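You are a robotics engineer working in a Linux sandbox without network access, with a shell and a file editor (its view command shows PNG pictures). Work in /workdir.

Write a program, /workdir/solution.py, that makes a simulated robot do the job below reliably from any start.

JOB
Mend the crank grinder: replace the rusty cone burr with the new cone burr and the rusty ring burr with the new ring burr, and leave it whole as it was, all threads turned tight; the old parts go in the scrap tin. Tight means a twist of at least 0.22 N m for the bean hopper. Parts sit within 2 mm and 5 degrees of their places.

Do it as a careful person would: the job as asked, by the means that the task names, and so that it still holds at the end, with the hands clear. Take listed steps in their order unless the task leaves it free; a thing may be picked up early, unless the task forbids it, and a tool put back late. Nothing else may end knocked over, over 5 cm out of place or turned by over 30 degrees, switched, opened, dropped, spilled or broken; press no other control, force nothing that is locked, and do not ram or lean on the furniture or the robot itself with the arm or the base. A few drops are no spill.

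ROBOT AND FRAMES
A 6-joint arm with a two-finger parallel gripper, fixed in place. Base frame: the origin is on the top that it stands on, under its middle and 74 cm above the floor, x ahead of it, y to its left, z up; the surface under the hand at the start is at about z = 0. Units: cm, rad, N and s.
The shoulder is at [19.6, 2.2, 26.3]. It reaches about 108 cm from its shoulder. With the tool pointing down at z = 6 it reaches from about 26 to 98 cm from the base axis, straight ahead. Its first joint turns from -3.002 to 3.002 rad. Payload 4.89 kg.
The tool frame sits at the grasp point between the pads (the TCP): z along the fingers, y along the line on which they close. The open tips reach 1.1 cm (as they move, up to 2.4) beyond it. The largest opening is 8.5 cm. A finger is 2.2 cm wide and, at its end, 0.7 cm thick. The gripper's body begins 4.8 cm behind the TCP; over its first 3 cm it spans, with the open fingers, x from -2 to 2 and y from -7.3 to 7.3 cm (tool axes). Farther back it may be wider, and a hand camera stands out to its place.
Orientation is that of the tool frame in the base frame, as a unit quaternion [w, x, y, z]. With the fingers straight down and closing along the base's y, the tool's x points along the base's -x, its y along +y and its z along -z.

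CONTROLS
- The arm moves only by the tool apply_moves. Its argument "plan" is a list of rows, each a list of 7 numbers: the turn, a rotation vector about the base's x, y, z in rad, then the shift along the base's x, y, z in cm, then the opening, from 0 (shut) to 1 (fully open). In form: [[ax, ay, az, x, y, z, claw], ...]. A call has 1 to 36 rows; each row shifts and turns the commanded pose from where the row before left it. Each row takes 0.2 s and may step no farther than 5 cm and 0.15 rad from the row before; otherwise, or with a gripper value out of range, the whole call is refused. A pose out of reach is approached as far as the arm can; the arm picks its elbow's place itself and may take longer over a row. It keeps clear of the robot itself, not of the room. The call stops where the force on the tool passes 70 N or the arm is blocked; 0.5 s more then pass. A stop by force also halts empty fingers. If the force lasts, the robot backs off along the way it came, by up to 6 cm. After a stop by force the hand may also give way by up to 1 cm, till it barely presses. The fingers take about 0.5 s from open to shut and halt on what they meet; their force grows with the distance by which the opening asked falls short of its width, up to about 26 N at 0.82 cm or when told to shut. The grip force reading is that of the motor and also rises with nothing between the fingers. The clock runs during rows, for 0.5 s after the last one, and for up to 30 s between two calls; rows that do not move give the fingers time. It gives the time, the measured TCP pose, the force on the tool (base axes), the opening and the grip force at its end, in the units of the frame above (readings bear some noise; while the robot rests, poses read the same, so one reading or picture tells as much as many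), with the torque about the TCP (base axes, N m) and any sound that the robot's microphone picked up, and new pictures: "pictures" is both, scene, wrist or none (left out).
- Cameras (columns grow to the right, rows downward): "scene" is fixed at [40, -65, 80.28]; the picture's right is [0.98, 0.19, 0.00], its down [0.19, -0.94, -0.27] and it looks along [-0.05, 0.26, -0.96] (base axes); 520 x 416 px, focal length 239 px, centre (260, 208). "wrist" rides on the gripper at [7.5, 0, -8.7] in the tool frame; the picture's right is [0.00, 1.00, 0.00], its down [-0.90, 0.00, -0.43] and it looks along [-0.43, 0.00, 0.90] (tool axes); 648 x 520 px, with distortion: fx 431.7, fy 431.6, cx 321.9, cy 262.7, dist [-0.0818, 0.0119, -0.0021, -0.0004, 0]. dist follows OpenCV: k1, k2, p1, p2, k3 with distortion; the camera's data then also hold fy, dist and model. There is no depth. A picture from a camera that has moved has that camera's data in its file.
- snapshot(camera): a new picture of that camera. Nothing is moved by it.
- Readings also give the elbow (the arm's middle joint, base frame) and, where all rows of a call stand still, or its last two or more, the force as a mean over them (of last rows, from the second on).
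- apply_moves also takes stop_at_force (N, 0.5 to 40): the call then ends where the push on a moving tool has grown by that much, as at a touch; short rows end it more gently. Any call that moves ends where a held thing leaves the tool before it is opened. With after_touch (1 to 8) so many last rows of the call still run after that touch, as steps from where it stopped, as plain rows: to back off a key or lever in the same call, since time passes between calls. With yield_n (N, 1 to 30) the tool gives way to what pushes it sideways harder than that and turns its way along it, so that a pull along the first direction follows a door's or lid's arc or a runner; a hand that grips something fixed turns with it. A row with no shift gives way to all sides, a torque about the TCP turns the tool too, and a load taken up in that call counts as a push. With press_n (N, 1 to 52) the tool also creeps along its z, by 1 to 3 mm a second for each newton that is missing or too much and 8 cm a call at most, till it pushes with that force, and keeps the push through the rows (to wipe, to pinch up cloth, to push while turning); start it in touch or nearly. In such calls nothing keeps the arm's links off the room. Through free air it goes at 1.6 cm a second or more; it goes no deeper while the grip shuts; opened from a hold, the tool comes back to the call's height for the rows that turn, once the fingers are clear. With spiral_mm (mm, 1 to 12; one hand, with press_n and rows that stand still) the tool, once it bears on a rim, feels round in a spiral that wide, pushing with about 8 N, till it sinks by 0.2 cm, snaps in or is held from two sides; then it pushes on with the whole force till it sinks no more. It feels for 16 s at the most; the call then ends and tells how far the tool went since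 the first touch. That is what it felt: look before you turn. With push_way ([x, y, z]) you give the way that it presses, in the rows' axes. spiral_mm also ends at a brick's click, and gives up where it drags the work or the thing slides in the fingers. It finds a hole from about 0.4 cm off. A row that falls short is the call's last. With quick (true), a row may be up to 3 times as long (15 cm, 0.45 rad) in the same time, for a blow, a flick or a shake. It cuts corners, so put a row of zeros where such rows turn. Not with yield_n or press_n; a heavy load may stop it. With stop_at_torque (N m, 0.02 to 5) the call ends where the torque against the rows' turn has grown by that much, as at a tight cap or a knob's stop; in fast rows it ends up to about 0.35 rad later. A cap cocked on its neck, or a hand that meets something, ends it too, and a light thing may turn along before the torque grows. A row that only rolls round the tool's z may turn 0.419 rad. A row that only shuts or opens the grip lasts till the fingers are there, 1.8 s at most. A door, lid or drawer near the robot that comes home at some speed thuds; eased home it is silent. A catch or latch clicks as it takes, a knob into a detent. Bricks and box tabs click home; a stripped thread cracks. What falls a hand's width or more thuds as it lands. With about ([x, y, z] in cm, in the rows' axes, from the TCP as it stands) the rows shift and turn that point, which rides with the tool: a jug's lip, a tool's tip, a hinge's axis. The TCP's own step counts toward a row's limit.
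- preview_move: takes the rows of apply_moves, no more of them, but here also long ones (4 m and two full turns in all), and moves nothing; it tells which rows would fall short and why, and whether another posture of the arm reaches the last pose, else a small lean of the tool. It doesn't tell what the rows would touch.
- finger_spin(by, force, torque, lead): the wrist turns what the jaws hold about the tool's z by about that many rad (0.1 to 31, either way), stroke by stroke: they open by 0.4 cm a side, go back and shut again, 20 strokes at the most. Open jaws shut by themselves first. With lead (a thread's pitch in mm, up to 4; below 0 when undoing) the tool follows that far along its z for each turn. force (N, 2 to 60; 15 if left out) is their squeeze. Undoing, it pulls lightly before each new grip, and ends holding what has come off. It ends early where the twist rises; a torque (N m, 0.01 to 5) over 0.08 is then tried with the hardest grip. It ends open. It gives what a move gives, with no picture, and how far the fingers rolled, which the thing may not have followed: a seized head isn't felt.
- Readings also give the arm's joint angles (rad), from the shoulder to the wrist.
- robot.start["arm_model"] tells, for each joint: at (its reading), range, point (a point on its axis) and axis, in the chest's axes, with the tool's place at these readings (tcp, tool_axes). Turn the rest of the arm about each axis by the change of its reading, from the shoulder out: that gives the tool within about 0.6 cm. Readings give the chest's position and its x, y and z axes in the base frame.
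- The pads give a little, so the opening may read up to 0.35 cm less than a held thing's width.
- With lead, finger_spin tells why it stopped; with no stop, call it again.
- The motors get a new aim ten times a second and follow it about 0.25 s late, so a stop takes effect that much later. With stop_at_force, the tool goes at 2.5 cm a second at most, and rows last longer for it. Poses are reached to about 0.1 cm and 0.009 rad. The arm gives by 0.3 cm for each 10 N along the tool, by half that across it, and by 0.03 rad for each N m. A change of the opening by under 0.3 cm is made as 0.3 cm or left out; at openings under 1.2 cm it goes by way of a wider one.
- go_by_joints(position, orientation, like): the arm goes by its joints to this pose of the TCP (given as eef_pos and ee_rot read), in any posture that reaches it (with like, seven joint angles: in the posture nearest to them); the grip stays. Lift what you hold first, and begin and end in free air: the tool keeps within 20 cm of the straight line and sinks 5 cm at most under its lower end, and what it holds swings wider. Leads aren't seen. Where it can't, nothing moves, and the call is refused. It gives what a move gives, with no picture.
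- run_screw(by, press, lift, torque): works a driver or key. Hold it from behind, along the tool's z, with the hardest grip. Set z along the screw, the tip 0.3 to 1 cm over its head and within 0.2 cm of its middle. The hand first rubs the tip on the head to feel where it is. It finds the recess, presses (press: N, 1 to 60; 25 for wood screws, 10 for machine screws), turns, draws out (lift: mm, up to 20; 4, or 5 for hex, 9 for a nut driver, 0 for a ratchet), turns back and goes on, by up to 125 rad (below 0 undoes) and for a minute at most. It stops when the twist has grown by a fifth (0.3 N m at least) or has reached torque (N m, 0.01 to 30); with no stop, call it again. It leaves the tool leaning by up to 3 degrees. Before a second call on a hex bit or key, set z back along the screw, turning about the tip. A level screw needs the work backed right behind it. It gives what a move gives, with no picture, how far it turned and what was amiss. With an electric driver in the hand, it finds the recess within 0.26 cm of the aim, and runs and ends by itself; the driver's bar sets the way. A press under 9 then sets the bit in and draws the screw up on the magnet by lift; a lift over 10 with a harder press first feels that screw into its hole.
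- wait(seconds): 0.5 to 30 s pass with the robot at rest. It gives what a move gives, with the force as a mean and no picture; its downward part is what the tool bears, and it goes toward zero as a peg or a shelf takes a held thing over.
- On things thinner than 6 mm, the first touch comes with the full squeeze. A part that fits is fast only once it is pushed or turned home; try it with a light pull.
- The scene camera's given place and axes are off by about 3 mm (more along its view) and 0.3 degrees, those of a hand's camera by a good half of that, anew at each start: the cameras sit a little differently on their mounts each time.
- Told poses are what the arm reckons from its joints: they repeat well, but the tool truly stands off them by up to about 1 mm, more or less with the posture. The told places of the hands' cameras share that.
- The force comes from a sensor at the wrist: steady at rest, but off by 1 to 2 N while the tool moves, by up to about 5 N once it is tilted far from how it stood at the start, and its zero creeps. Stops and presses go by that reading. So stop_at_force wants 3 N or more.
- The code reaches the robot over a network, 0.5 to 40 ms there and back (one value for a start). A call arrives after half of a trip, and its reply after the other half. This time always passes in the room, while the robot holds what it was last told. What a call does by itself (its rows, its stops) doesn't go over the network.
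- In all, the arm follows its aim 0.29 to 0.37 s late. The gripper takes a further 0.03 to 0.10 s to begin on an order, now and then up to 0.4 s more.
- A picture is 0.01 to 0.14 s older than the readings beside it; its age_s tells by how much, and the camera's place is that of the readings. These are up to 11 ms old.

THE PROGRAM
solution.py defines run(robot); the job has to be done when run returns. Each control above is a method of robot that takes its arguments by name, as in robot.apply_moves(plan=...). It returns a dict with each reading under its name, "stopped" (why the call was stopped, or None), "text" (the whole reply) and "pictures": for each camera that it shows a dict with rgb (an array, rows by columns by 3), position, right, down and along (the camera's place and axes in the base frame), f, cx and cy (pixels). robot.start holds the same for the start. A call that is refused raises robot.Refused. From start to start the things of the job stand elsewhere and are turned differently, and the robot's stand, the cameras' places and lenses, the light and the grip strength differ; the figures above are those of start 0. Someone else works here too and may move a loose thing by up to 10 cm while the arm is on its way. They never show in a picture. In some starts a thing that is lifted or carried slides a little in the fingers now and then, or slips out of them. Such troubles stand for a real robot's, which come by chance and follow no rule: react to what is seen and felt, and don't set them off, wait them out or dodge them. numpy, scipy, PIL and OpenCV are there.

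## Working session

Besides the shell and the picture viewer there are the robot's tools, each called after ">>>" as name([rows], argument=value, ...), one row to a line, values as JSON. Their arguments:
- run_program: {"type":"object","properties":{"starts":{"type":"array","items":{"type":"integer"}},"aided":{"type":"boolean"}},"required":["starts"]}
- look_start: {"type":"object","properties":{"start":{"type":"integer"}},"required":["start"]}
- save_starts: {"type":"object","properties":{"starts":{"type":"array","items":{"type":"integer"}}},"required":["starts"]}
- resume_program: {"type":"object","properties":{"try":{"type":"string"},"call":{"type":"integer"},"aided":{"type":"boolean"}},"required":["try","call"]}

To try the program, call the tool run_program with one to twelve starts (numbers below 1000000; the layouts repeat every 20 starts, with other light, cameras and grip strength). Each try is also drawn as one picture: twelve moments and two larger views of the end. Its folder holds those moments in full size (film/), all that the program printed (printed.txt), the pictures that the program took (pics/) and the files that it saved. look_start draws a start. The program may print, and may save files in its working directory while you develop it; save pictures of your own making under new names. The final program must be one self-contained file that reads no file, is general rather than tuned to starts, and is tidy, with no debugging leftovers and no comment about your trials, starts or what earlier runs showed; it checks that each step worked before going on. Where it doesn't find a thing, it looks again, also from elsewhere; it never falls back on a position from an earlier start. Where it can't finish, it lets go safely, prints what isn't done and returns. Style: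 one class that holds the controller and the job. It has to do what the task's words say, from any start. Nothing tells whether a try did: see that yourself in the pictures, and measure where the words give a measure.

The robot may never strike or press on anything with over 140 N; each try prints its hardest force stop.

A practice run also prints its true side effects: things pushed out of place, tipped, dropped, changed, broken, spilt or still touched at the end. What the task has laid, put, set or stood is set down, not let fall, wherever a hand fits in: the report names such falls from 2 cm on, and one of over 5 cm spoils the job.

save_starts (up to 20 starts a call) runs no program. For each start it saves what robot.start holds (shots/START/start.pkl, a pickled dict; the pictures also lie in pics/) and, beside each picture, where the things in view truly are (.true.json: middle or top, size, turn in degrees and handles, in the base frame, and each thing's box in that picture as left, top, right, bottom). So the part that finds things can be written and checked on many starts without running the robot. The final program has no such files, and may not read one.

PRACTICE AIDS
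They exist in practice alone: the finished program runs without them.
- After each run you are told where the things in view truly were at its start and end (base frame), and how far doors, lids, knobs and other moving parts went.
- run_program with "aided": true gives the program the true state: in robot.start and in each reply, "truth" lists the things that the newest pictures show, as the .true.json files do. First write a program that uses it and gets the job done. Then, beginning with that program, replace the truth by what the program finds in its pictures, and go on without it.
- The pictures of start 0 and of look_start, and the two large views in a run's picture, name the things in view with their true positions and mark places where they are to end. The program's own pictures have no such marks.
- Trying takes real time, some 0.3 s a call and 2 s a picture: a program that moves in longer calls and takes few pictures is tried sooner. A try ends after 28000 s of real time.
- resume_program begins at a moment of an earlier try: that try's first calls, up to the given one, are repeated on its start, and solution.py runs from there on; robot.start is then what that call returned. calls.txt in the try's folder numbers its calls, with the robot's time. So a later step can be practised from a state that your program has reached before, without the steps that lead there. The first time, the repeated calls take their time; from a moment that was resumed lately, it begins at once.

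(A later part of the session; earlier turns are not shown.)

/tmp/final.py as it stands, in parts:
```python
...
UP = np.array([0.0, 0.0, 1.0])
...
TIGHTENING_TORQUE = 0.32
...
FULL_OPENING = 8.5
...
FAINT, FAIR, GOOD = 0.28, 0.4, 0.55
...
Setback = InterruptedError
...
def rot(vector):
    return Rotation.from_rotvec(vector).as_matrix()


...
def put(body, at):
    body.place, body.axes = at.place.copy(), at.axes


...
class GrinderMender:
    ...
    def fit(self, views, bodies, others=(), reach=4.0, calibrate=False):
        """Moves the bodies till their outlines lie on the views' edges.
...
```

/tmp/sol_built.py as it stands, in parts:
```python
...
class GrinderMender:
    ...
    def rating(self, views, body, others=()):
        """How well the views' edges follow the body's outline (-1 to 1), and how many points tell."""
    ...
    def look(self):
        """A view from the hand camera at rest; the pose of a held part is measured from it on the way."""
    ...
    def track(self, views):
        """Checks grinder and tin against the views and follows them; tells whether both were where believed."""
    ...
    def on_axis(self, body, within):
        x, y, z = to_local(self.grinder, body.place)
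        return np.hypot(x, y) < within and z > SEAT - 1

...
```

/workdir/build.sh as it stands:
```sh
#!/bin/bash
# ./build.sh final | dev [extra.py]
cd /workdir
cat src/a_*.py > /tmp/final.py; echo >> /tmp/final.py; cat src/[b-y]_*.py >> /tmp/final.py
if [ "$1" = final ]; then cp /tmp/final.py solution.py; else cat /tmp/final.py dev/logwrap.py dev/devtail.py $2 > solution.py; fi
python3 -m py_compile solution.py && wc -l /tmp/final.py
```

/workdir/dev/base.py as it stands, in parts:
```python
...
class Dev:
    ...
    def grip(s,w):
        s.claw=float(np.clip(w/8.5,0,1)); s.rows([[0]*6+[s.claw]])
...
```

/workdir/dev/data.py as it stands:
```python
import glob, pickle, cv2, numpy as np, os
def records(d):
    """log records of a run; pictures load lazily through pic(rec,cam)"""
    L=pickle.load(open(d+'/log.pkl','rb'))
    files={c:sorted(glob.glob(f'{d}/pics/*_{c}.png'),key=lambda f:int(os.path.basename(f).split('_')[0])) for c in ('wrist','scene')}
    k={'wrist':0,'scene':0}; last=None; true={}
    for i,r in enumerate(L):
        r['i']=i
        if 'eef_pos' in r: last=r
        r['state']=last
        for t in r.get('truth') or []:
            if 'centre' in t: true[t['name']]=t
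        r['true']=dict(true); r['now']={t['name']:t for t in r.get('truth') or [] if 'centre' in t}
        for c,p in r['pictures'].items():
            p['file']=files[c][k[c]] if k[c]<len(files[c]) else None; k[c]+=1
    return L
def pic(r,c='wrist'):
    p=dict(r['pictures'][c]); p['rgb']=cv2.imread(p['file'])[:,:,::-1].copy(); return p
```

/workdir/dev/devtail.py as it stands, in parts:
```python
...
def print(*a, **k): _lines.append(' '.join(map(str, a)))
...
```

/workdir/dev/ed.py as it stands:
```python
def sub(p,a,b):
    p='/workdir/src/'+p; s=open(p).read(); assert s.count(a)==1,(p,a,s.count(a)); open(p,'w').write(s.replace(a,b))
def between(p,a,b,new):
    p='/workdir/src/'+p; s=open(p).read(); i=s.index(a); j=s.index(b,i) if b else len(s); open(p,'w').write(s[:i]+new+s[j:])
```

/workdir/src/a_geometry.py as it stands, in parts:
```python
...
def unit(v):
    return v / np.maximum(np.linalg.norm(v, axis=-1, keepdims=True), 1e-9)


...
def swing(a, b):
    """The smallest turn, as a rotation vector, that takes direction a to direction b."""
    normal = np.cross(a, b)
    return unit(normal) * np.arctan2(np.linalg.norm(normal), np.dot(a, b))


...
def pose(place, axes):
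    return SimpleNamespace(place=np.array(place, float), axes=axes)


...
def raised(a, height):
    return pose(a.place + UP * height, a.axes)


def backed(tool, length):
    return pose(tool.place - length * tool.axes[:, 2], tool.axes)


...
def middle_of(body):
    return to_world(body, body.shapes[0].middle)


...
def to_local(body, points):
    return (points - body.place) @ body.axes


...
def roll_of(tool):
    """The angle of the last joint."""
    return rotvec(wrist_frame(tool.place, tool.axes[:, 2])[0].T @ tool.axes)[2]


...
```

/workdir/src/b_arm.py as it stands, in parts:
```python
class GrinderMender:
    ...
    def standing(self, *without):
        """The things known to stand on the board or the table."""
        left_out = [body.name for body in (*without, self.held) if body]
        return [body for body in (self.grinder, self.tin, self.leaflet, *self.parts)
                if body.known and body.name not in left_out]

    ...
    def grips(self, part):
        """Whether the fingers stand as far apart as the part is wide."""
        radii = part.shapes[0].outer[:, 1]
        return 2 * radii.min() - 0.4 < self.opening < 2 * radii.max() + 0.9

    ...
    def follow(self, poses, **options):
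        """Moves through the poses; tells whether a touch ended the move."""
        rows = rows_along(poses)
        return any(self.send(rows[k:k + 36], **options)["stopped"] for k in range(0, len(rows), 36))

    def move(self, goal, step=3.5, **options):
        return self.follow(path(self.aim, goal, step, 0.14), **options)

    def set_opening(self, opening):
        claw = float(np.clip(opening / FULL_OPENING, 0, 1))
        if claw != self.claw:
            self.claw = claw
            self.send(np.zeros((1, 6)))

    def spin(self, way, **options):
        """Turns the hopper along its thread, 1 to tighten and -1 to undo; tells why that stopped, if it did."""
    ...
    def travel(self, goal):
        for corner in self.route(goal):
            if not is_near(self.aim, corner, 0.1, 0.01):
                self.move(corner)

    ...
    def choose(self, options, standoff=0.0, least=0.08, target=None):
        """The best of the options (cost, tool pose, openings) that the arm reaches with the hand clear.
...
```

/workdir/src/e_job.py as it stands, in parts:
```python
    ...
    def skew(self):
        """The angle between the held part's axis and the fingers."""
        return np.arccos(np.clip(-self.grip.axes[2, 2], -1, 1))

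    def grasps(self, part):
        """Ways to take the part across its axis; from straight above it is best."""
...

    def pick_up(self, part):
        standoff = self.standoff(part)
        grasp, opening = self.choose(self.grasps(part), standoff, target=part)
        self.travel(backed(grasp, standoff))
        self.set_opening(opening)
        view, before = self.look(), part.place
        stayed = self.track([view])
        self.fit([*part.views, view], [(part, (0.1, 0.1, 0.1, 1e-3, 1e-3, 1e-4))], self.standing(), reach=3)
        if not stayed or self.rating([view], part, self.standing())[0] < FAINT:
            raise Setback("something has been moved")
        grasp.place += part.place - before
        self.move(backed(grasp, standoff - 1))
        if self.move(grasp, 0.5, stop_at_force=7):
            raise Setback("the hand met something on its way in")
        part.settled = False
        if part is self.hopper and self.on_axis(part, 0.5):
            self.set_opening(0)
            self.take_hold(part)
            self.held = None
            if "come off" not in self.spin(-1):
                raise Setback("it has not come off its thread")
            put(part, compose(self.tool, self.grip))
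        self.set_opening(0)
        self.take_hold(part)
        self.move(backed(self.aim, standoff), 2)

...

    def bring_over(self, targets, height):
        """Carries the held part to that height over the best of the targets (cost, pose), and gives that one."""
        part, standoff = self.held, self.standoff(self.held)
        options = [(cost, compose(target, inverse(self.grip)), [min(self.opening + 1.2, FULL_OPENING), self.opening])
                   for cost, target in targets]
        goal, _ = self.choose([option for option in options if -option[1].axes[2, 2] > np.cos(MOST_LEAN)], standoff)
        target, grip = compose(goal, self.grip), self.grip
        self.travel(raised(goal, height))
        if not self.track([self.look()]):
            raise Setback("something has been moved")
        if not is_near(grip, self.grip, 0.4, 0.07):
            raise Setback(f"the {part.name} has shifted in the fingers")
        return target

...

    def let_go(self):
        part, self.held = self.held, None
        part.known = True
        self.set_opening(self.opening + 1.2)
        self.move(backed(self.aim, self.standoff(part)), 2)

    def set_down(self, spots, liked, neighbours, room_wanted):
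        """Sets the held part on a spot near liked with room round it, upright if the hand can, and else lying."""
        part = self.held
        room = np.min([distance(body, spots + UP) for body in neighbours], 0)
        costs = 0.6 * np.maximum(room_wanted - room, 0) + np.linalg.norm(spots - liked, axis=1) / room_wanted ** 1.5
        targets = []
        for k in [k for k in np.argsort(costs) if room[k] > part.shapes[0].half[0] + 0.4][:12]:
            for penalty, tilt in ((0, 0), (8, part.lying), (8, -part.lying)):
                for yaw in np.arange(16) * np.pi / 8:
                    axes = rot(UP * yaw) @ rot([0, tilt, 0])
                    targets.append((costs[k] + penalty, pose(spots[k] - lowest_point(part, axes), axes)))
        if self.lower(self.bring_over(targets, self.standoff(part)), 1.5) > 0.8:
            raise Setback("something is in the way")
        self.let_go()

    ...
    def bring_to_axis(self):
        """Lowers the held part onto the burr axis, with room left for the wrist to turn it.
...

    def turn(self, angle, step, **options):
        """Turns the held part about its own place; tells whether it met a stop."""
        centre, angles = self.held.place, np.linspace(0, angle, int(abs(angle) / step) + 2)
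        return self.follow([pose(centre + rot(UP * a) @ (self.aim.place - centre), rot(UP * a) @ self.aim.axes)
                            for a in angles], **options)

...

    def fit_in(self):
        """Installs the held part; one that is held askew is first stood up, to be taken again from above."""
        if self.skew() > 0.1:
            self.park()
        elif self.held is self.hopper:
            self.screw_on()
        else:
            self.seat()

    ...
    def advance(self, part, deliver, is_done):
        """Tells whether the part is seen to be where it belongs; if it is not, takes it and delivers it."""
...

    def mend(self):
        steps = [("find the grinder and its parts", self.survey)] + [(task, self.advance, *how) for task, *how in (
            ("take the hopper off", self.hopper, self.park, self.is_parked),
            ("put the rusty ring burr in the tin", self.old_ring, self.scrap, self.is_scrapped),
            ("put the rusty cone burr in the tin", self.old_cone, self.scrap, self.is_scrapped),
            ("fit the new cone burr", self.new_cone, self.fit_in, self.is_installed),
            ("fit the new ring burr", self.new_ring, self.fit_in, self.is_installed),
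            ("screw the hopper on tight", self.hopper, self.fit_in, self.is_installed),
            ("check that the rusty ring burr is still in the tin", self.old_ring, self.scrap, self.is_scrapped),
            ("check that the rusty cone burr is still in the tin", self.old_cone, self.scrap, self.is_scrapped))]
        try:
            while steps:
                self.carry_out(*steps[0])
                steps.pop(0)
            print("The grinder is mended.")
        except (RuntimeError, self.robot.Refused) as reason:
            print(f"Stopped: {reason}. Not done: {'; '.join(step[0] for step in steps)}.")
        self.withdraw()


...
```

>>> resume_program(try="018_start10", call=34, aided=true)

```text
start 10: the program ran to its end; ended at 98 s after 7 calls; force stops 0; side effects: grinder hopper is still touched; picture: runs/024_start10/film.png
truly, at the start (base frame, cm): new cone burr middle [28.5, -32.4, 2.8], turned 119.0 degrees; new ring burr middle [41.9, -46.0, 2.6], turned -16.0 degrees; bean hopper middle [29.5, -56.0, 17.8], turned -90.0 degrees; rusty cone burr middle [29.5, -56.0, 15.3], turned -90.0 degrees; rusty ring burr middle [29.5, -56.0, 15.1], turned -90.0 degrees; scrap tin top [26.5, -73.5, 1.5], turned -90.0 degrees
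truly, at the end (base frame, cm): new cone burr middle [28.5, -32.4, 2.8], turned 119.0 degrees; new ring burr middle [41.9, -46.0, 2.6], turned -16.0 degrees; bean hopper middle [29.5, -56.0, 17.8], turned -60.0 degrees; rusty ring burr middle [29.5, -56.0, 15.1], turned -90.0 degrees; scrap tin top [26.5, -73.5, 1.5], turned -90.0 degrees; crank grinder middle [31.0, -56.0, 8.3], turned -90.0 degrees; grinder crank middle [35.3, -63.1, 8.1], turned to 0.0 degrees (shut 0.0, open 360.0); grinder repair board middle [30.5, -56.0, 0.6], turned -90.0 degrees; scrap tin middle [26.5, -73.5, 2.2], turned -90.0 degrees; grinder leaflet middle [58.5, -89.0, 13.3], turned -90.0 degrees
truly, parts that move: grinder crank turns from 0 (shut) to 360 (open) degrees: 0 at the start, 0 to 0 on the way, 0 at the end
-90.0/-90.0 | 0.12:row 3:  -90.0/-90.0 T0.07 | 0.16:row 4:  -89.0/-90.0 T0.12 | 0.20:row 19: -78.0/-90.0 T0.22 | 0.22:row 4:  -77.0/-90.0 T0.24 | 0.25:row 4:  -77.0/-90.0 T0.17 | 0.28:no stop -60.0/-90.0 T-0.03
```

>>> resume_program(try="018_start16", call=220, aided=true)

```text
start 16: the program ran to its end; ended at 529 s after 2 calls; force stops 0; side effects: grinder hopper is still touched; picture: runs/025_start16/film.png
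truly, at the start (base frame, cm): new cone burr middle [33.2, -36.4, 2.8], turned -101.0 degrees; new ring burr middle [13.6, -37.0, 2.6], turned 135.0 degrees; bean hopper middle [24.5, -56.0, 17.8], turned -90.0 degrees; rusty cone burr middle [24.5, -56.0, 15.3], turned -90.0 degrees; rusty ring burr middle [24.5, -56.0, 15.1], turned -90.0 degrees; scrap tin top [21.5, -73.5, 1.5], turned -90.0 degrees
truly, at the end (base frame, cm): new cone burr middle [24.6, -55.3, 15.3], turned -153.0 degrees; new ring burr middle [24.6, -55.2, 15.1], turned 86.0 degrees; bean hopper middle [24.7, -55.3, 17.8], turned -31.0 degrees; rusty cone burr middle [25.5, -74.6, 3.2], turned -54.0 degrees; rusty ring burr middle [19.4, -73.5, 3.0], turned -97.0 degrees; scrap tin top [21.5, -73.5, 1.5], turned -90.0 degrees; crank grinder middle [26.1, -55.4, 8.3], turned -96.0 degrees; grinder crank middle [29.7, -62.9, 8.1], turned to 0.0 degrees (shut 0.0, open 360.0); grinder repair board middle [25.5, -56.0, 0.6], turned -90.0 degrees; scrap tin middle [21.5, -73.5, 2.2], turned -90.0 degrees
truly, parts that move: grinder crank turns from 0 (shut) to 360 (open) degrees: 0 at the start, 0 to 0 on the way, 0 at the end
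-48.0/-96.0 | 0.12:no stop -31.0/-96.0 T-0.08
```

```bash
cd /workdir && cat > solution.py <<'E'
import numpy as np
def run(robot):
    def yaws(r):
        T={t['name']:t for t in r.get('truth') or [] if 'yaw' in t}
        return '%s'%(T.get('bean hopper',{}).get('yaw'))
    r=robot.apply_moves(plan=[[0,0,0,0,0,0,0]]*4)
    out=[yaws(r)]; tq=0.1
    for k in range(16):
        r=robot.apply_moves(plan=[[0,0,0.012,0,0,0,0]]*15,stop_at_torque=tq)
        out.append('%.2f%s %s T%.2f'%(tq,' STOP' if r['stopped'] else '',yaws(r),r['ft_torque'][2]))
        if r['stopped']:
            tq+=0.04
            r=robot.apply_moves(plan=[[0,0,-0.01,0,0,0,0]]*2+[[0]*7]*3); out[-1]+='>%s T%.2f'%(yaws(r),r['ft_torque'][2])
        elif tq>0.1 and k>8: break
    print(' | '.join(out))
E
```

```text
(no output)
```

>>> resume_program(try="018_start16", call=220, aided=true)

```text
start 16: the program ran to its end; ended at 586 s after 17 calls; force stops 0; side effects: grinder hopper is still touched; picture: runs/026_start16/film.png
truly, at the start (base frame, cm): new cone burr middle [33.2, -36.4, 2.8], turned -101.0 degrees; new ring burr middle [13.6, -37.0, 2.6], turned 135.0 degrees; bean hopper middle [24.5, -56.0, 17.8], turned -90.0 degrees; rusty cone burr middle [24.5, -56.0, 15.3], turned -90.0 degrees; rusty ring burr middle [24.5, -56.0, 15.1], turned -90.0 degrees; scrap tin top [21.5, -73.5, 1.5], turned -90.0 degrees
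truly, at the end (base frame, cm): new cone burr middle [23.8, -55.6, 15.4], turned -154.0 degrees; new ring burr middle [23.8, -55.6, 15.2], turned 84.0 degrees; bean hopper middle [23.8, -55.6, 18.0], turned 118.0 degrees; rusty cone burr middle [25.3, -74.6, 3.2], turned -54.0 degrees; rusty ring burr middle [19.3, -73.4, 3.0], turned -97.0 degrees; scrap tin top [21.4, -73.5, 1.5], turned -90.0 degrees; crank grinder middle [25.3, -55.7, 8.3], turned -97.0 degrees; grinder crank middle [28.7, -63.3, 8.1], turned to -0.0 degrees (shut 0.0, open 360.0); grinder repair board middle [25.4, -56.0, 0.6], turned -90.0 degrees; scrap tin middle [21.4, -73.5, 2.2], turned -90.0 degrees
truly, parts that move: grinder crank turns from 0 (shut) to 360 (open) degrees: 0 at the start, 0 to 0 on the way, -0 at the end
-48.0 | 0.10 -38.0 T-0.05 | 0.10 -27.0 T-0.05 | 0.10 -17.0 T-0.10 | 0.10 -6.0 T-0.12 | 0.10 4.0 T-0.04 | 0.10 14.0 T-0.07 | 0.10 25.0 T0.01 | 0.10 35.0 T-0.07 | 0.10 45.0 T-0.08 | 0.10 55.0 T-0.08 | 0.10 66.0 T-0.10 | 0.10 77.0 T-0.11 | 0.10 87.0 T-0.09 | 0.10 97.0 T-0.10 | 0.10 107.0 T-0.11 | 0.10 118.0 T-0.08
```

>>> resume_program(try="018_start10", call=218, aided=true)

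```text
start 10: the program ran to its end; ended at 549 s after 15 calls; force stops 0; side effects: grinder hopper is still touched; picture: runs/027_start10/film.png
truly, at the start (base frame, cm): new cone burr middle [28.5, -32.4, 2.8], turned 119.0 degrees; new ring burr middle [41.9, -46.0, 2.6], turned -16.0 degrees; bean hopper middle [29.5, -56.0, 17.8], turned -90.0 degrees; rusty cone burr middle [29.5, -56.0, 15.3], turned -90.0 degrees; rusty ring burr middle [29.5, -56.0, 15.1], turned -90.0 degrees; scrap tin top [26.5, -73.5, 1.5], turned -90.0 degrees
truly, at the end (base frame, cm): new ring burr middle [29.4, -55.8, 15.1], turned -90.0 degrees; bean hopper middle [29.4, -55.8, 17.8], turned 24.0 degrees; rusty cone burr middle [30.5, -74.5, 3.2], turned -68.0 degrees; rusty ring burr middle [24.5, -73.5, 3.0], turned -98.0 degrees; scrap tin top [26.5, -73.5, 1.5], turned -90.0 degrees; crank grinder middle [30.9, -55.8, 8.3], turned -91.0 degrees; grinder crank middle [35.0, -63.1, 8.1], turned to 0.0 degrees (shut 0.0, open 360.0); grinder repair board middle [30.5, -56.0, 0.6], turned -90.0 degrees; scrap tin middle [26.5, -73.5, 2.2], turned -90.0 degrees; grinder leaflet middle [58.5, -89.0, 13.3], turned -90.0 degrees
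truly, parts that move: grinder crank turns from 0 (shut) to 360 (open) degrees: 0 at the start, 0 to 0 on the way, 0 at the end
-38.0 | 0.10 -28.0 T-0.06 | 0.10 STOP -27.0 T0.21>-28.0 T-0.03 | 0.14 STOP -27.0 T0.22>-28.0 T0.01 | 0.18 STOP -26.0 T0.07>-27.0 T0.21 | 0.22 STOP -26.0 T0.19>-27.0 T0.21 | 0.26 -18.0 T-0.14 | 0.26 -7.0 T-0.05 | 0.26 3.0 T-0.05 | 0.26 14.0 T-0.04 | 0.26 24.0 T-0.05
```

>>> resume_program(try="018_start10", call=34, aided=true)

```text
start 10: the program ran to its end; ended at 114 s after 18 calls; force stops 0; side effects: grinder hopper is still touched; picture: runs/028_start10/film.png
truly, at the start (base frame, cm): new cone burr middle [28.5, -32.4, 2.8], turned 119.0 degrees; new ring burr middle [41.9, -46.0, 2.6], turned -16.0 degrees; bean hopper middle [29.5, -56.0, 17.8], turned -90.0 degrees; rusty cone burr middle [29.5, -56.0, 15.3], turned -90.0 degrees; rusty ring burr middle [29.5, -56.0, 15.1], turned -90.0 degrees; scrap tin top [26.5, -73.5, 1.5], turned -90.0 degrees
truly, at the end (base frame, cm): new cone burr middle [28.5, -32.4, 2.8], turned 119.0 degrees; new ring burr middle [41.9, -46.0, 2.6], turned -16.0 degrees; bean hopper middle [29.4, -55.9, 17.8], turned -64.0 degrees; rusty ring burr middle [29.4, -55.9, 15.1], turned -91.0 degrees; scrap tin top [26.5, -73.5, 1.5], turned -90.0 degrees; crank grinder middle [30.9, -56.0, 8.3], turned -90.0 degrees; grinder crank middle [35.1, -63.1, 8.1], turned to 0.0 degrees (shut 0.0, open 360.0); grinder repair board middle [30.5, -56.0, 0.6], turned -90.0 degrees; scrap tin middle [26.5, -73.5, 2.2], turned -90.0 degrees; grinder leaflet middle [58.5, -89.0, 13.3], turned -90.0 degrees
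truly, parts that move: grinder crank turns from 0 (shut) to 360 (open) degrees: -0 at the start, -0 to -0 on the way, 0 at the end
-90.0 | 0.10 STOP -90.0 T0.19>-91.0 T0.11 | 0.14 STOP -90.0 T0.20>-92.0 T0.24 | 0.18 STOP -91.0 T0.26>-92.0 T0.19 | 0.22 STOP -92.0 T0.21>-93.0 T0.27 | 0.26 STOP -92.0 T0.22>-93.0 T0.20 | 0.30 STOP -93.0 T0.20>-94.0 T0.22 | 0.34 STOP -93.0 T0.27>-94.0 T0.37 | 0.38 -84.0 T0.03 | 0.38 -74.0 T-0.26 | 0.38 -64.0 T0.01
```

```bash
cd /workdir && cat > solution.py <<'E'
import numpy as np
def run(robot):
    def T(r): return {t['name']:t for t in r.get('truth') or [] if 'yaw' in t}
    r=robot.apply_moves(plan=[[0,0,0,0,0,0,1]]*4,pictures='wrist')
    d=np.array(T(r)['bean hopper']['centre'])[:2]-r['eef_pos'][:2]
    r=robot.apply_moves(plan=[[0,0,0,d[0],d[1],0,1],[0,0,0,0,0,0,1]])
    r=robot.apply_moves(plan=[[0,0,0,0,0,0,0]]*5)
    print('off',d.round(1))
    for way,n in ((1,17),(-1,21),(1,17)):
        out=[]
        for k in range(n):
            r=robot.apply_moves(plan=[[0,0,0.02*way,0,0,0,0]]*2)
            t=T(r); out.append('%d:%d'%((t['bean hopper']['yaw']-t['crank grinder']['yaw']+180)%360-180,100*r['ft_torque'][2]))
            if r['ft_torque'][2]>0.45: break
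        print(' '.join(out))
E
```

```text
(no output)
```

>>> resume_program(try="018_start10", call=218, aided=true)

```text
start 10: the program ran to its end; ended at 575 s after 56 calls; force stops 0; side effects: grinder hopper is still touched; picture: runs/029_start10/film.png
truly, at the start (base frame, cm): new cone burr middle [28.5, -32.4, 2.8], turned 119.0 degrees; new ring burr middle [41.9, -46.0, 2.6], turned -16.0 degrees; bean hopper middle [29.5, -56.0, 17.8], turned -90.0 degrees; rusty cone burr middle [29.5, -56.0, 15.3], turned -90.0 degrees; rusty ring burr middle [29.5, -56.0, 15.1], turned -90.0 degrees; scrap tin top [26.5, -73.5, 1.5], turned -90.0 degrees
truly, at the end (base frame, cm): new ring burr middle [29.4, -55.8, 15.1], turned -89.0 degrees; bean hopper middle [29.4, -55.8, 17.8], turned -4.0 degrees; rusty cone burr middle [30.5, -74.5, 3.2], turned -68.0 degrees; rusty ring burr middle [24.5, -73.5, 3.0], turned -98.0 degrees; scrap tin top [26.5, -73.5, 1.5], turned -90.0 degrees; crank grinder middle [30.9, -55.8, 8.3], turned -91.0 degrees; grinder crank middle [35.0, -63.1, 8.1], turned to 0.0 degrees (shut 0.0, open 360.0); grinder repair board middle [30.5, -56.0, 0.6], turned -90.0 degrees; scrap tin middle [26.5, -73.5, 2.2], turned -90.0 degrees
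truly, parts that move: grinder crank turns from 0 (shut) to 360 (open) degrees: 0 at the start, 0 to 0 on the way, 0 at the end
off [0. 0.]
55:0 57:0 60:0 62:1 64:-4 66:-20 68:-19 71:-16 73:-14 75:-11 78:-7 80:-5 82:-5 85:-5 87:-4 89:-5 92:-5
89:3 87:0 85:2 83:2 80:3 78:6 76:9 74:12 71:15 69:16 67:19 65:21 62:2 59:3 57:3 55:3 53:2 50:3 50:101
50:-22 53:-3 55:-4 58:-3 60:-4 62:-5 64:-24 66:-24 69:-19 71:-16 74:-14 76:-11 78:-8 81:-5 83:-6 85:-5 87:-5
```

>>> resume_program(try="018_start16", call=220, aided=true)

```text
start 16: the program ran to its end; ended at 580 s after 56 calls; force stops 0; side effects: grinder hopper is still touched; picture: runs/030_start16/film.png
truly, at the start (base frame, cm): new cone burr middle [33.2, -36.4, 2.8], turned -101.0 degrees; new ring burr middle [13.6, -37.0, 2.6], turned 135.0 degrees; bean hopper middle [24.5, -56.0, 17.8], turned -90.0 degrees; rusty cone burr middle [24.5, -56.0, 15.3], turned -90.0 degrees; rusty ring burr middle [24.5, -56.0, 15.1], turned -90.0 degrees; scrap tin top [21.5, -73.5, 1.5], turned -90.0 degrees
truly, at the end (base frame, cm): new ring burr middle [24.7, -55.3, 15.1], turned 86.0 degrees; bean hopper middle [24.7, -55.3, 17.8], turned -13.0 degrees; rusty cone burr middle [25.5, -74.6, 3.2], turned -54.0 degrees; rusty ring burr middle [19.4, -73.5, 3.0], turned -97.0 degrees; scrap tin top [21.5, -73.5, 1.5], turned -90.0 degrees; crank grinder middle [26.2, -55.4, 8.3], turned -96.0 degrees; grinder crank middle [29.8, -62.9, 8.1], turned to -0.0 degrees (shut 0.0, open 360.0); grinder repair board middle [25.5, -56.0, 0.6], turned -90.0 degrees; scrap tin middle [21.5, -73.5, 2.2], turned -90.0 degrees
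truly, parts that move: grinder crank turns from 0 (shut) to 360 (open) degrees: 0 at the start, 0 to 0 on the way, -0 at the end
off [0.6 0.4]
51:-2 53:0 55:-1 57:2 60:-3 62:1 65:1 67:4 69:-9 71:-7 74:-4 76:-3 78:0 81:3 83:-4 85:5 88:-2
85:0 83:5 81:3 79:2 76:4 74:4 72:9 69:10 67:4 65:4 62:4 60:-2 58:-3 55:2 53:3 51:5 49:5 46:4 46:87
46:-21 48:1 51:2 53:5 55:-3 58:-3 60:1 62:-2 65:5 67:-3 69:-9 71:-7 74:-4 76:-3 78:-3 81:-2 83:5
```

>>> resume_program(try="018_start10", call=34, aided=true)

```text
start 10: the program ran to its end; ended at 139 s after 52 calls; force stops 0; side effects: grinder hopper is still touched; picture: runs/031_start10/film.png
truly, at the start (base frame, cm): new cone burr middle [28.5, -32.4, 2.8], turned 119.0 degrees; new ring burr middle [41.9, -46.0, 2.6], turned -16.0 degrees; bean hopper middle [29.5, -56.0, 17.8], turned -90.0 degrees; rusty cone burr middle [29.5, -56.0, 15.3], turned -90.0 degrees; rusty ring burr middle [29.5, -56.0, 15.1], turned -90.0 degrees; scrap tin top [26.5, -73.5, 1.5], turned -90.0 degrees
truly, at the end (base frame, cm): new cone burr middle [28.5, -32.4, 2.8], turned 119.0 degrees; new ring burr middle [41.9, -46.0, 2.6], turned -16.0 degrees; bean hopper middle [29.5, -56.0, 17.8], turned -47.0 degrees; rusty ring burr middle [29.5, -56.0, 15.1], turned -90.0 degrees; scrap tin top [26.5, -73.5, 1.5], turned -90.0 degrees; crank grinder middle [31.0, -56.0, 8.3], turned -90.0 degrees; grinder crank middle [35.3, -63.1, 8.1], turned to 0.0 degrees (shut 0.0, open 360.0); grinder repair board middle [30.5, -56.0, 0.6], turned -90.0 degrees; scrap tin middle [26.5, -73.5, 2.2], turned -90.0 degrees; grinder leaflet middle [58.5, -89.0, 13.3], turned -90.0 degrees
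truly, parts that move: grinder crank turns from 0 (shut) to 360 (open) degrees: -0 at the start, -0 to -0 on the way, 0 at the end
off [ 0.1 -0.1]
2:-11 4:1 7:2 9:-3 11:3 13:-30 16:-26 18:-22 20:-20 23:0 25:-4 27:2 30:-5 32:-7 34:-5 37:-5 39:-4
37:2 35:3 32:5 30:-3 28:4 25:-2 23:-2 21:-2 18:23 16:23 14:26 12:30 10:31 7:30 6:48
6:-28 9:-30 11:-28 13:-28 15:-26 18:-24 20:-20 23:-1 25:-3 27:-2 30:-6 32:-7 34:-5 36:-4 39:-5 41:-5 43:-5
```

```bash
cd /workdir && ./build.sh dev && cat > dev/turns.py <<'E'
from data import *
import sys
for b in sys.argv[1:]:
  for run in sorted(glob.glob('runs/%s_start*'%b)):
    try: L=records(run)
    except Exception: continue
    S=[r for r in L if r['call']=='finger_spin' and r['kw']['by']>0]
    if not S: continue
    rel=lambda r:r['true']['bean hopper']['yaw']-r['true']['crank grinder']['yaw']
    a=L[S[0]['i']-1]
    d=np.array(S[-1]['true']['bean hopper']['centre'][:2])-S[-1]['eef_pos'][:2]
    print(run[5:],'z0',a['true']['bean hopper']['centre'][2],'turn %d'%((rel(L[-1])-rel(a)+180)%360-180),[r['fingers rolled'] for r in S],[r['strokes'] for r in S],'off %.1f'%np.hypot(*d),'z',L[-1]['true']['bean hopper']['centre'][2])
E
./py dev/turns.py 017 018
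```

```text
1207 /tmp/final.py
017_start0 z0 18.7 turn 0 [18.099] [8] off 0.1 z 17.8
017_start2 z0 18.7 turn -10 [18.029] [8] off 0.0 z 17.7
017_start3 z0 18.7 turn -6 [18.064] [8] off 0.1 z 17.8
017_start4 z0 18.7 turn 1 [18.291] [8] off 0.2 z 17.8
017_start5 z0 18.7 turn 3 [18.326] [8] off 0.2 z 17.8
017_start6 z0 18.7 turn 2 [17.628, 1.274] [7, 3] off 0.1 z 17.8
017_start7 z0 18.7 turn -9 [18.029] [8] off 0.0 z 17.7
017_start9 z0 18.7 turn -10 [18.047] [8] off 0.0 z 17.7
018_start1 z0 18.7 turn 2 [17.628, 1.274] [7, 3] off 0.1 z 17.8
018_start10 z0 18.7 turn -1 [18.029] [8] off 0.0 z 17.8
018_start11 z0 18.7 turn 1 [17.628, 1.169] [7, 3] off 0.1 z 17.8
018_start12 z0 18.7 turn -12 [18.274] [8] off 0.1 z 17.7
018_start13 z0 18.7 turn -9 [18.151] [8] off 0.0 z 17.7
018_start15 z0 18.7 turn 3 [18.012] [8] off 0.1 z 17.8
018_start16 z0 18.7 turn 2 [17.802, 1.292] [7, 3] off 0.7 z 17.8
018_start17 z0 18.7 turn -15 [18.274] [8] off 0.0 z 17.7
018_start18 z0 18.7 turn -10 [18.239] [8] off 0.1 z 17.7
018_start19 z0 18.7 turn 2 [18.378] [8] off 0.1 z 17.8
```

```bash
cd /workdir && ./py - <<'E'
from ed import *
between('e_job.py','    def pick_up','    def bring_over','''    def grasp(self, part):
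        """Brings the open fingers round the part, after a last look at it, and shuts them on it."""
        standoff = self.standoff(part)
        goal, opening = self.choose(self.grasps(part), standoff, target=part)
        self.travel(backed(goal, standoff))
        self.set_opening(opening)
        view, before = self.look(), part.place
        stayed = self.track([view])
        self.fit([*part.views, view], [(part, (0.1, 0.1, 0.1, 1e-3, 1e-3, 1e-4))], self.standing(), reach=3)
        if not stayed or self.rating([view], part, self.standing())[0] < FAINT:
            raise Setback("something has been moved")
        goal.place += part.place - before
        self.move(backed(goal, standoff - 1))
        if self.move(goal, 0.5, stop_at_force=7):
            raise Setback("the hand met something on its way in")
        self.set_opening(0)
        if not self.grips(part):
            raise Setback("the fingers missed it")

    def pick_up(self, part):
        """Takes the part, which the fingers centre and square between them, off its thread if it has one."""
        self.grasp(part)
        part.settled = False
        axis = unit(part.axes[:, 2] @ self.tool.axes * [1, 0, 1])
        axes = np.stack([np.cross([0, 1, 0], axis), [0, 1, 0], axis], 1)
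        middle = to_local(self.tool, middle_of(part)) * [1, 0, 1]
        self.grip = pose(middle - axes @ part.shapes[0].middle, axes)
        if part is self.hopper and self.on_axis(part, 0.5):
            if "come off" not in self.spin(-1):
                raise Setback("it has not come off its thread")
            self.set_opening(0)
        self.held = part
        self.move(backed(self.aim, self.standoff(part)), 2)

''')
between('e_job.py','    def let_go','    def set_down','''    def let_go(self, part):
        self.held, part.known = None, True
        self.set_opening(self.opening + 1.2)
        self.move(backed(self.aim, self.standoff(part)), 2)

''')
sub('e_job.py','''            raise Setback("something is in the way")
        self.let_go()''','''            raise Setback("something is in the way")
        self.let_go(part)''')
between('e_job.py','    def turn','    def fit_in','''    def turn(self, part, angle, step, **options):
        """Turns the gripped part about its own place; tells whether it met a stop."""
        angles = np.linspace(0, angle, int(abs(angle) / step) + 2)
        return self.follow([pose(part.place + rot(UP * a) @ (self.aim.place - part.place), rot(UP * a) @ self.aim.axes)
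                            for a in angles], **options)

    def seat(self):
        """Turns the held burr under a light push till its key catches, and seats it in the middle of its play."""
        part = self.held
        self.bring_to_axis()
        way = np.sign(roll_of(self.aim))
        most = part.key_period + 2 * part.key_play + 0.1
        if not self.turn(part, way * most, 0.045, press_n=4, stop_at_torque=part.key_torque):
            raise Setback("its key does not catch")
        self.turn(part, -way * (part.key_play + 0.01), 0.04)
        self.move(raised(self.aim, min(part.sits - part.place[2], 0) - 0.5), 0.2, stop_at_force=5)
        if part.place[2] > part.sits + 0.8:
            raise Setback("it does not go home")
        self.let_go(part)
        part.settled = True

    def screw_on(self):
        hopper = self.held
        self.bring_to_axis()
        self.held, hopper.known = None, True
        if self.skew() > 0.02 or abs(self.grip.place[0]) > 0.1:
            self.set_opening(FULL_OPENING - 1)
            upright = rot(swing(self.aim.axes[:, 2], -UP)) @ self.aim.axes
            self.move(pose([*hopper.place[:2], self.aim.place[2]], upright))
        hopper.settled = "torque asked" in self.spin(1, torque=TIGHTENING_TORQUE)
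        put(hopper, raised(self.grinder, hopper.sits))
        self.let_go(hopper)

    def tighten(self):
        """Takes the screwed-on hopper afresh and turns it further; tells whether it resists as a tight one does."""
        if not self.advance(self.hopper, self.fit_in, self.is_installed):
            return False
        self.grasp(self.hopper)
        tight = self.turn(self.hopper, -0.17, 0.005, stop_at_torque=TIGHTENING_TORQUE)
        if not tight:
            self.spin(1, torque=TIGHTENING_TORQUE)
        self.let_go(self.hopper)
        return tight

''')
between('e_job.py','    def mend','        try:\n            while steps','''    def mend(self):
        scrapping, fitting = (self.scrap, self.is_scrapped), (self.fit_in, self.is_installed)
        steps = [("find the grinder and its parts", self.survey),
                 ("take the hopper off", self.advance, self.hopper, self.park, self.is_parked),
                 ("put the rusty ring burr in the tin", self.advance, self.old_ring, *scrapping),
                 ("put the rusty cone burr in the tin", self.advance, self.old_cone, *scrapping),
                 ("fit the new cone burr", self.advance, self.new_cone, *fitting),
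                 ("fit the new ring burr", self.advance, self.new_ring, *fitting),
                 ("screw the hopper on tight", self.tighten),
                 ("check that the rusty ring burr is still in the tin", self.advance, self.old_ring, *scrapping),
                 ("check that the rusty cone burr is still in the tin", self.advance, self.old_cone, *scrapping)]
''')
sub('e_job.py','''        """Takes the screwed-on hopper afresh and turns it further; tells whether it resists as a tight one does."""''',
 '''        """Screws the hopper on, then takes it afresh and turns it further; tells whether it is tight."""''')
E
sed -i "s/^_trace('turn'.*/_trace('turn', lambda m, a, o, h: '%.2f %s row %s roll %.3f z %.2f Tz %s %s' % (a[1], o, m.robot.log[-1]['text'].split('row ')[-1][:3] if o else '-', roll_of(m.tool), a[0].place[2], m.robot.log[-1]['ft_torque'][2], _cmp(m, a[0])))/" dev/devtail.py
sed -n '/def spin/,/# Planning/p' src/b_arm.py; ./build.sh dev
```

```text
    def spin(self, way, **options):
        """Turns the hopper along its thread, 1 to tighten and -1 to undo; tells why that stopped, if it did."""
        turned, stopped = 0, None
        while not stopped and turned < 30:
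            reply = self.robot.finger_spin(by=way * (31 - turned), force=30, lead=way * THREAD_PITCH_MM, **options)
            turned += max(abs(reply.get("fingers rolled", 0)), 5)
            stopped = reply["stopped"]
            self.read(reply)
        self.aim = self.tool
        self.claw = 0.0 if "still held" in (stopped or "") else min(self.opening / FULL_OPENING, 1.0)
        return stopped or ""

    # Planning
1216 /tmp/final.py
```

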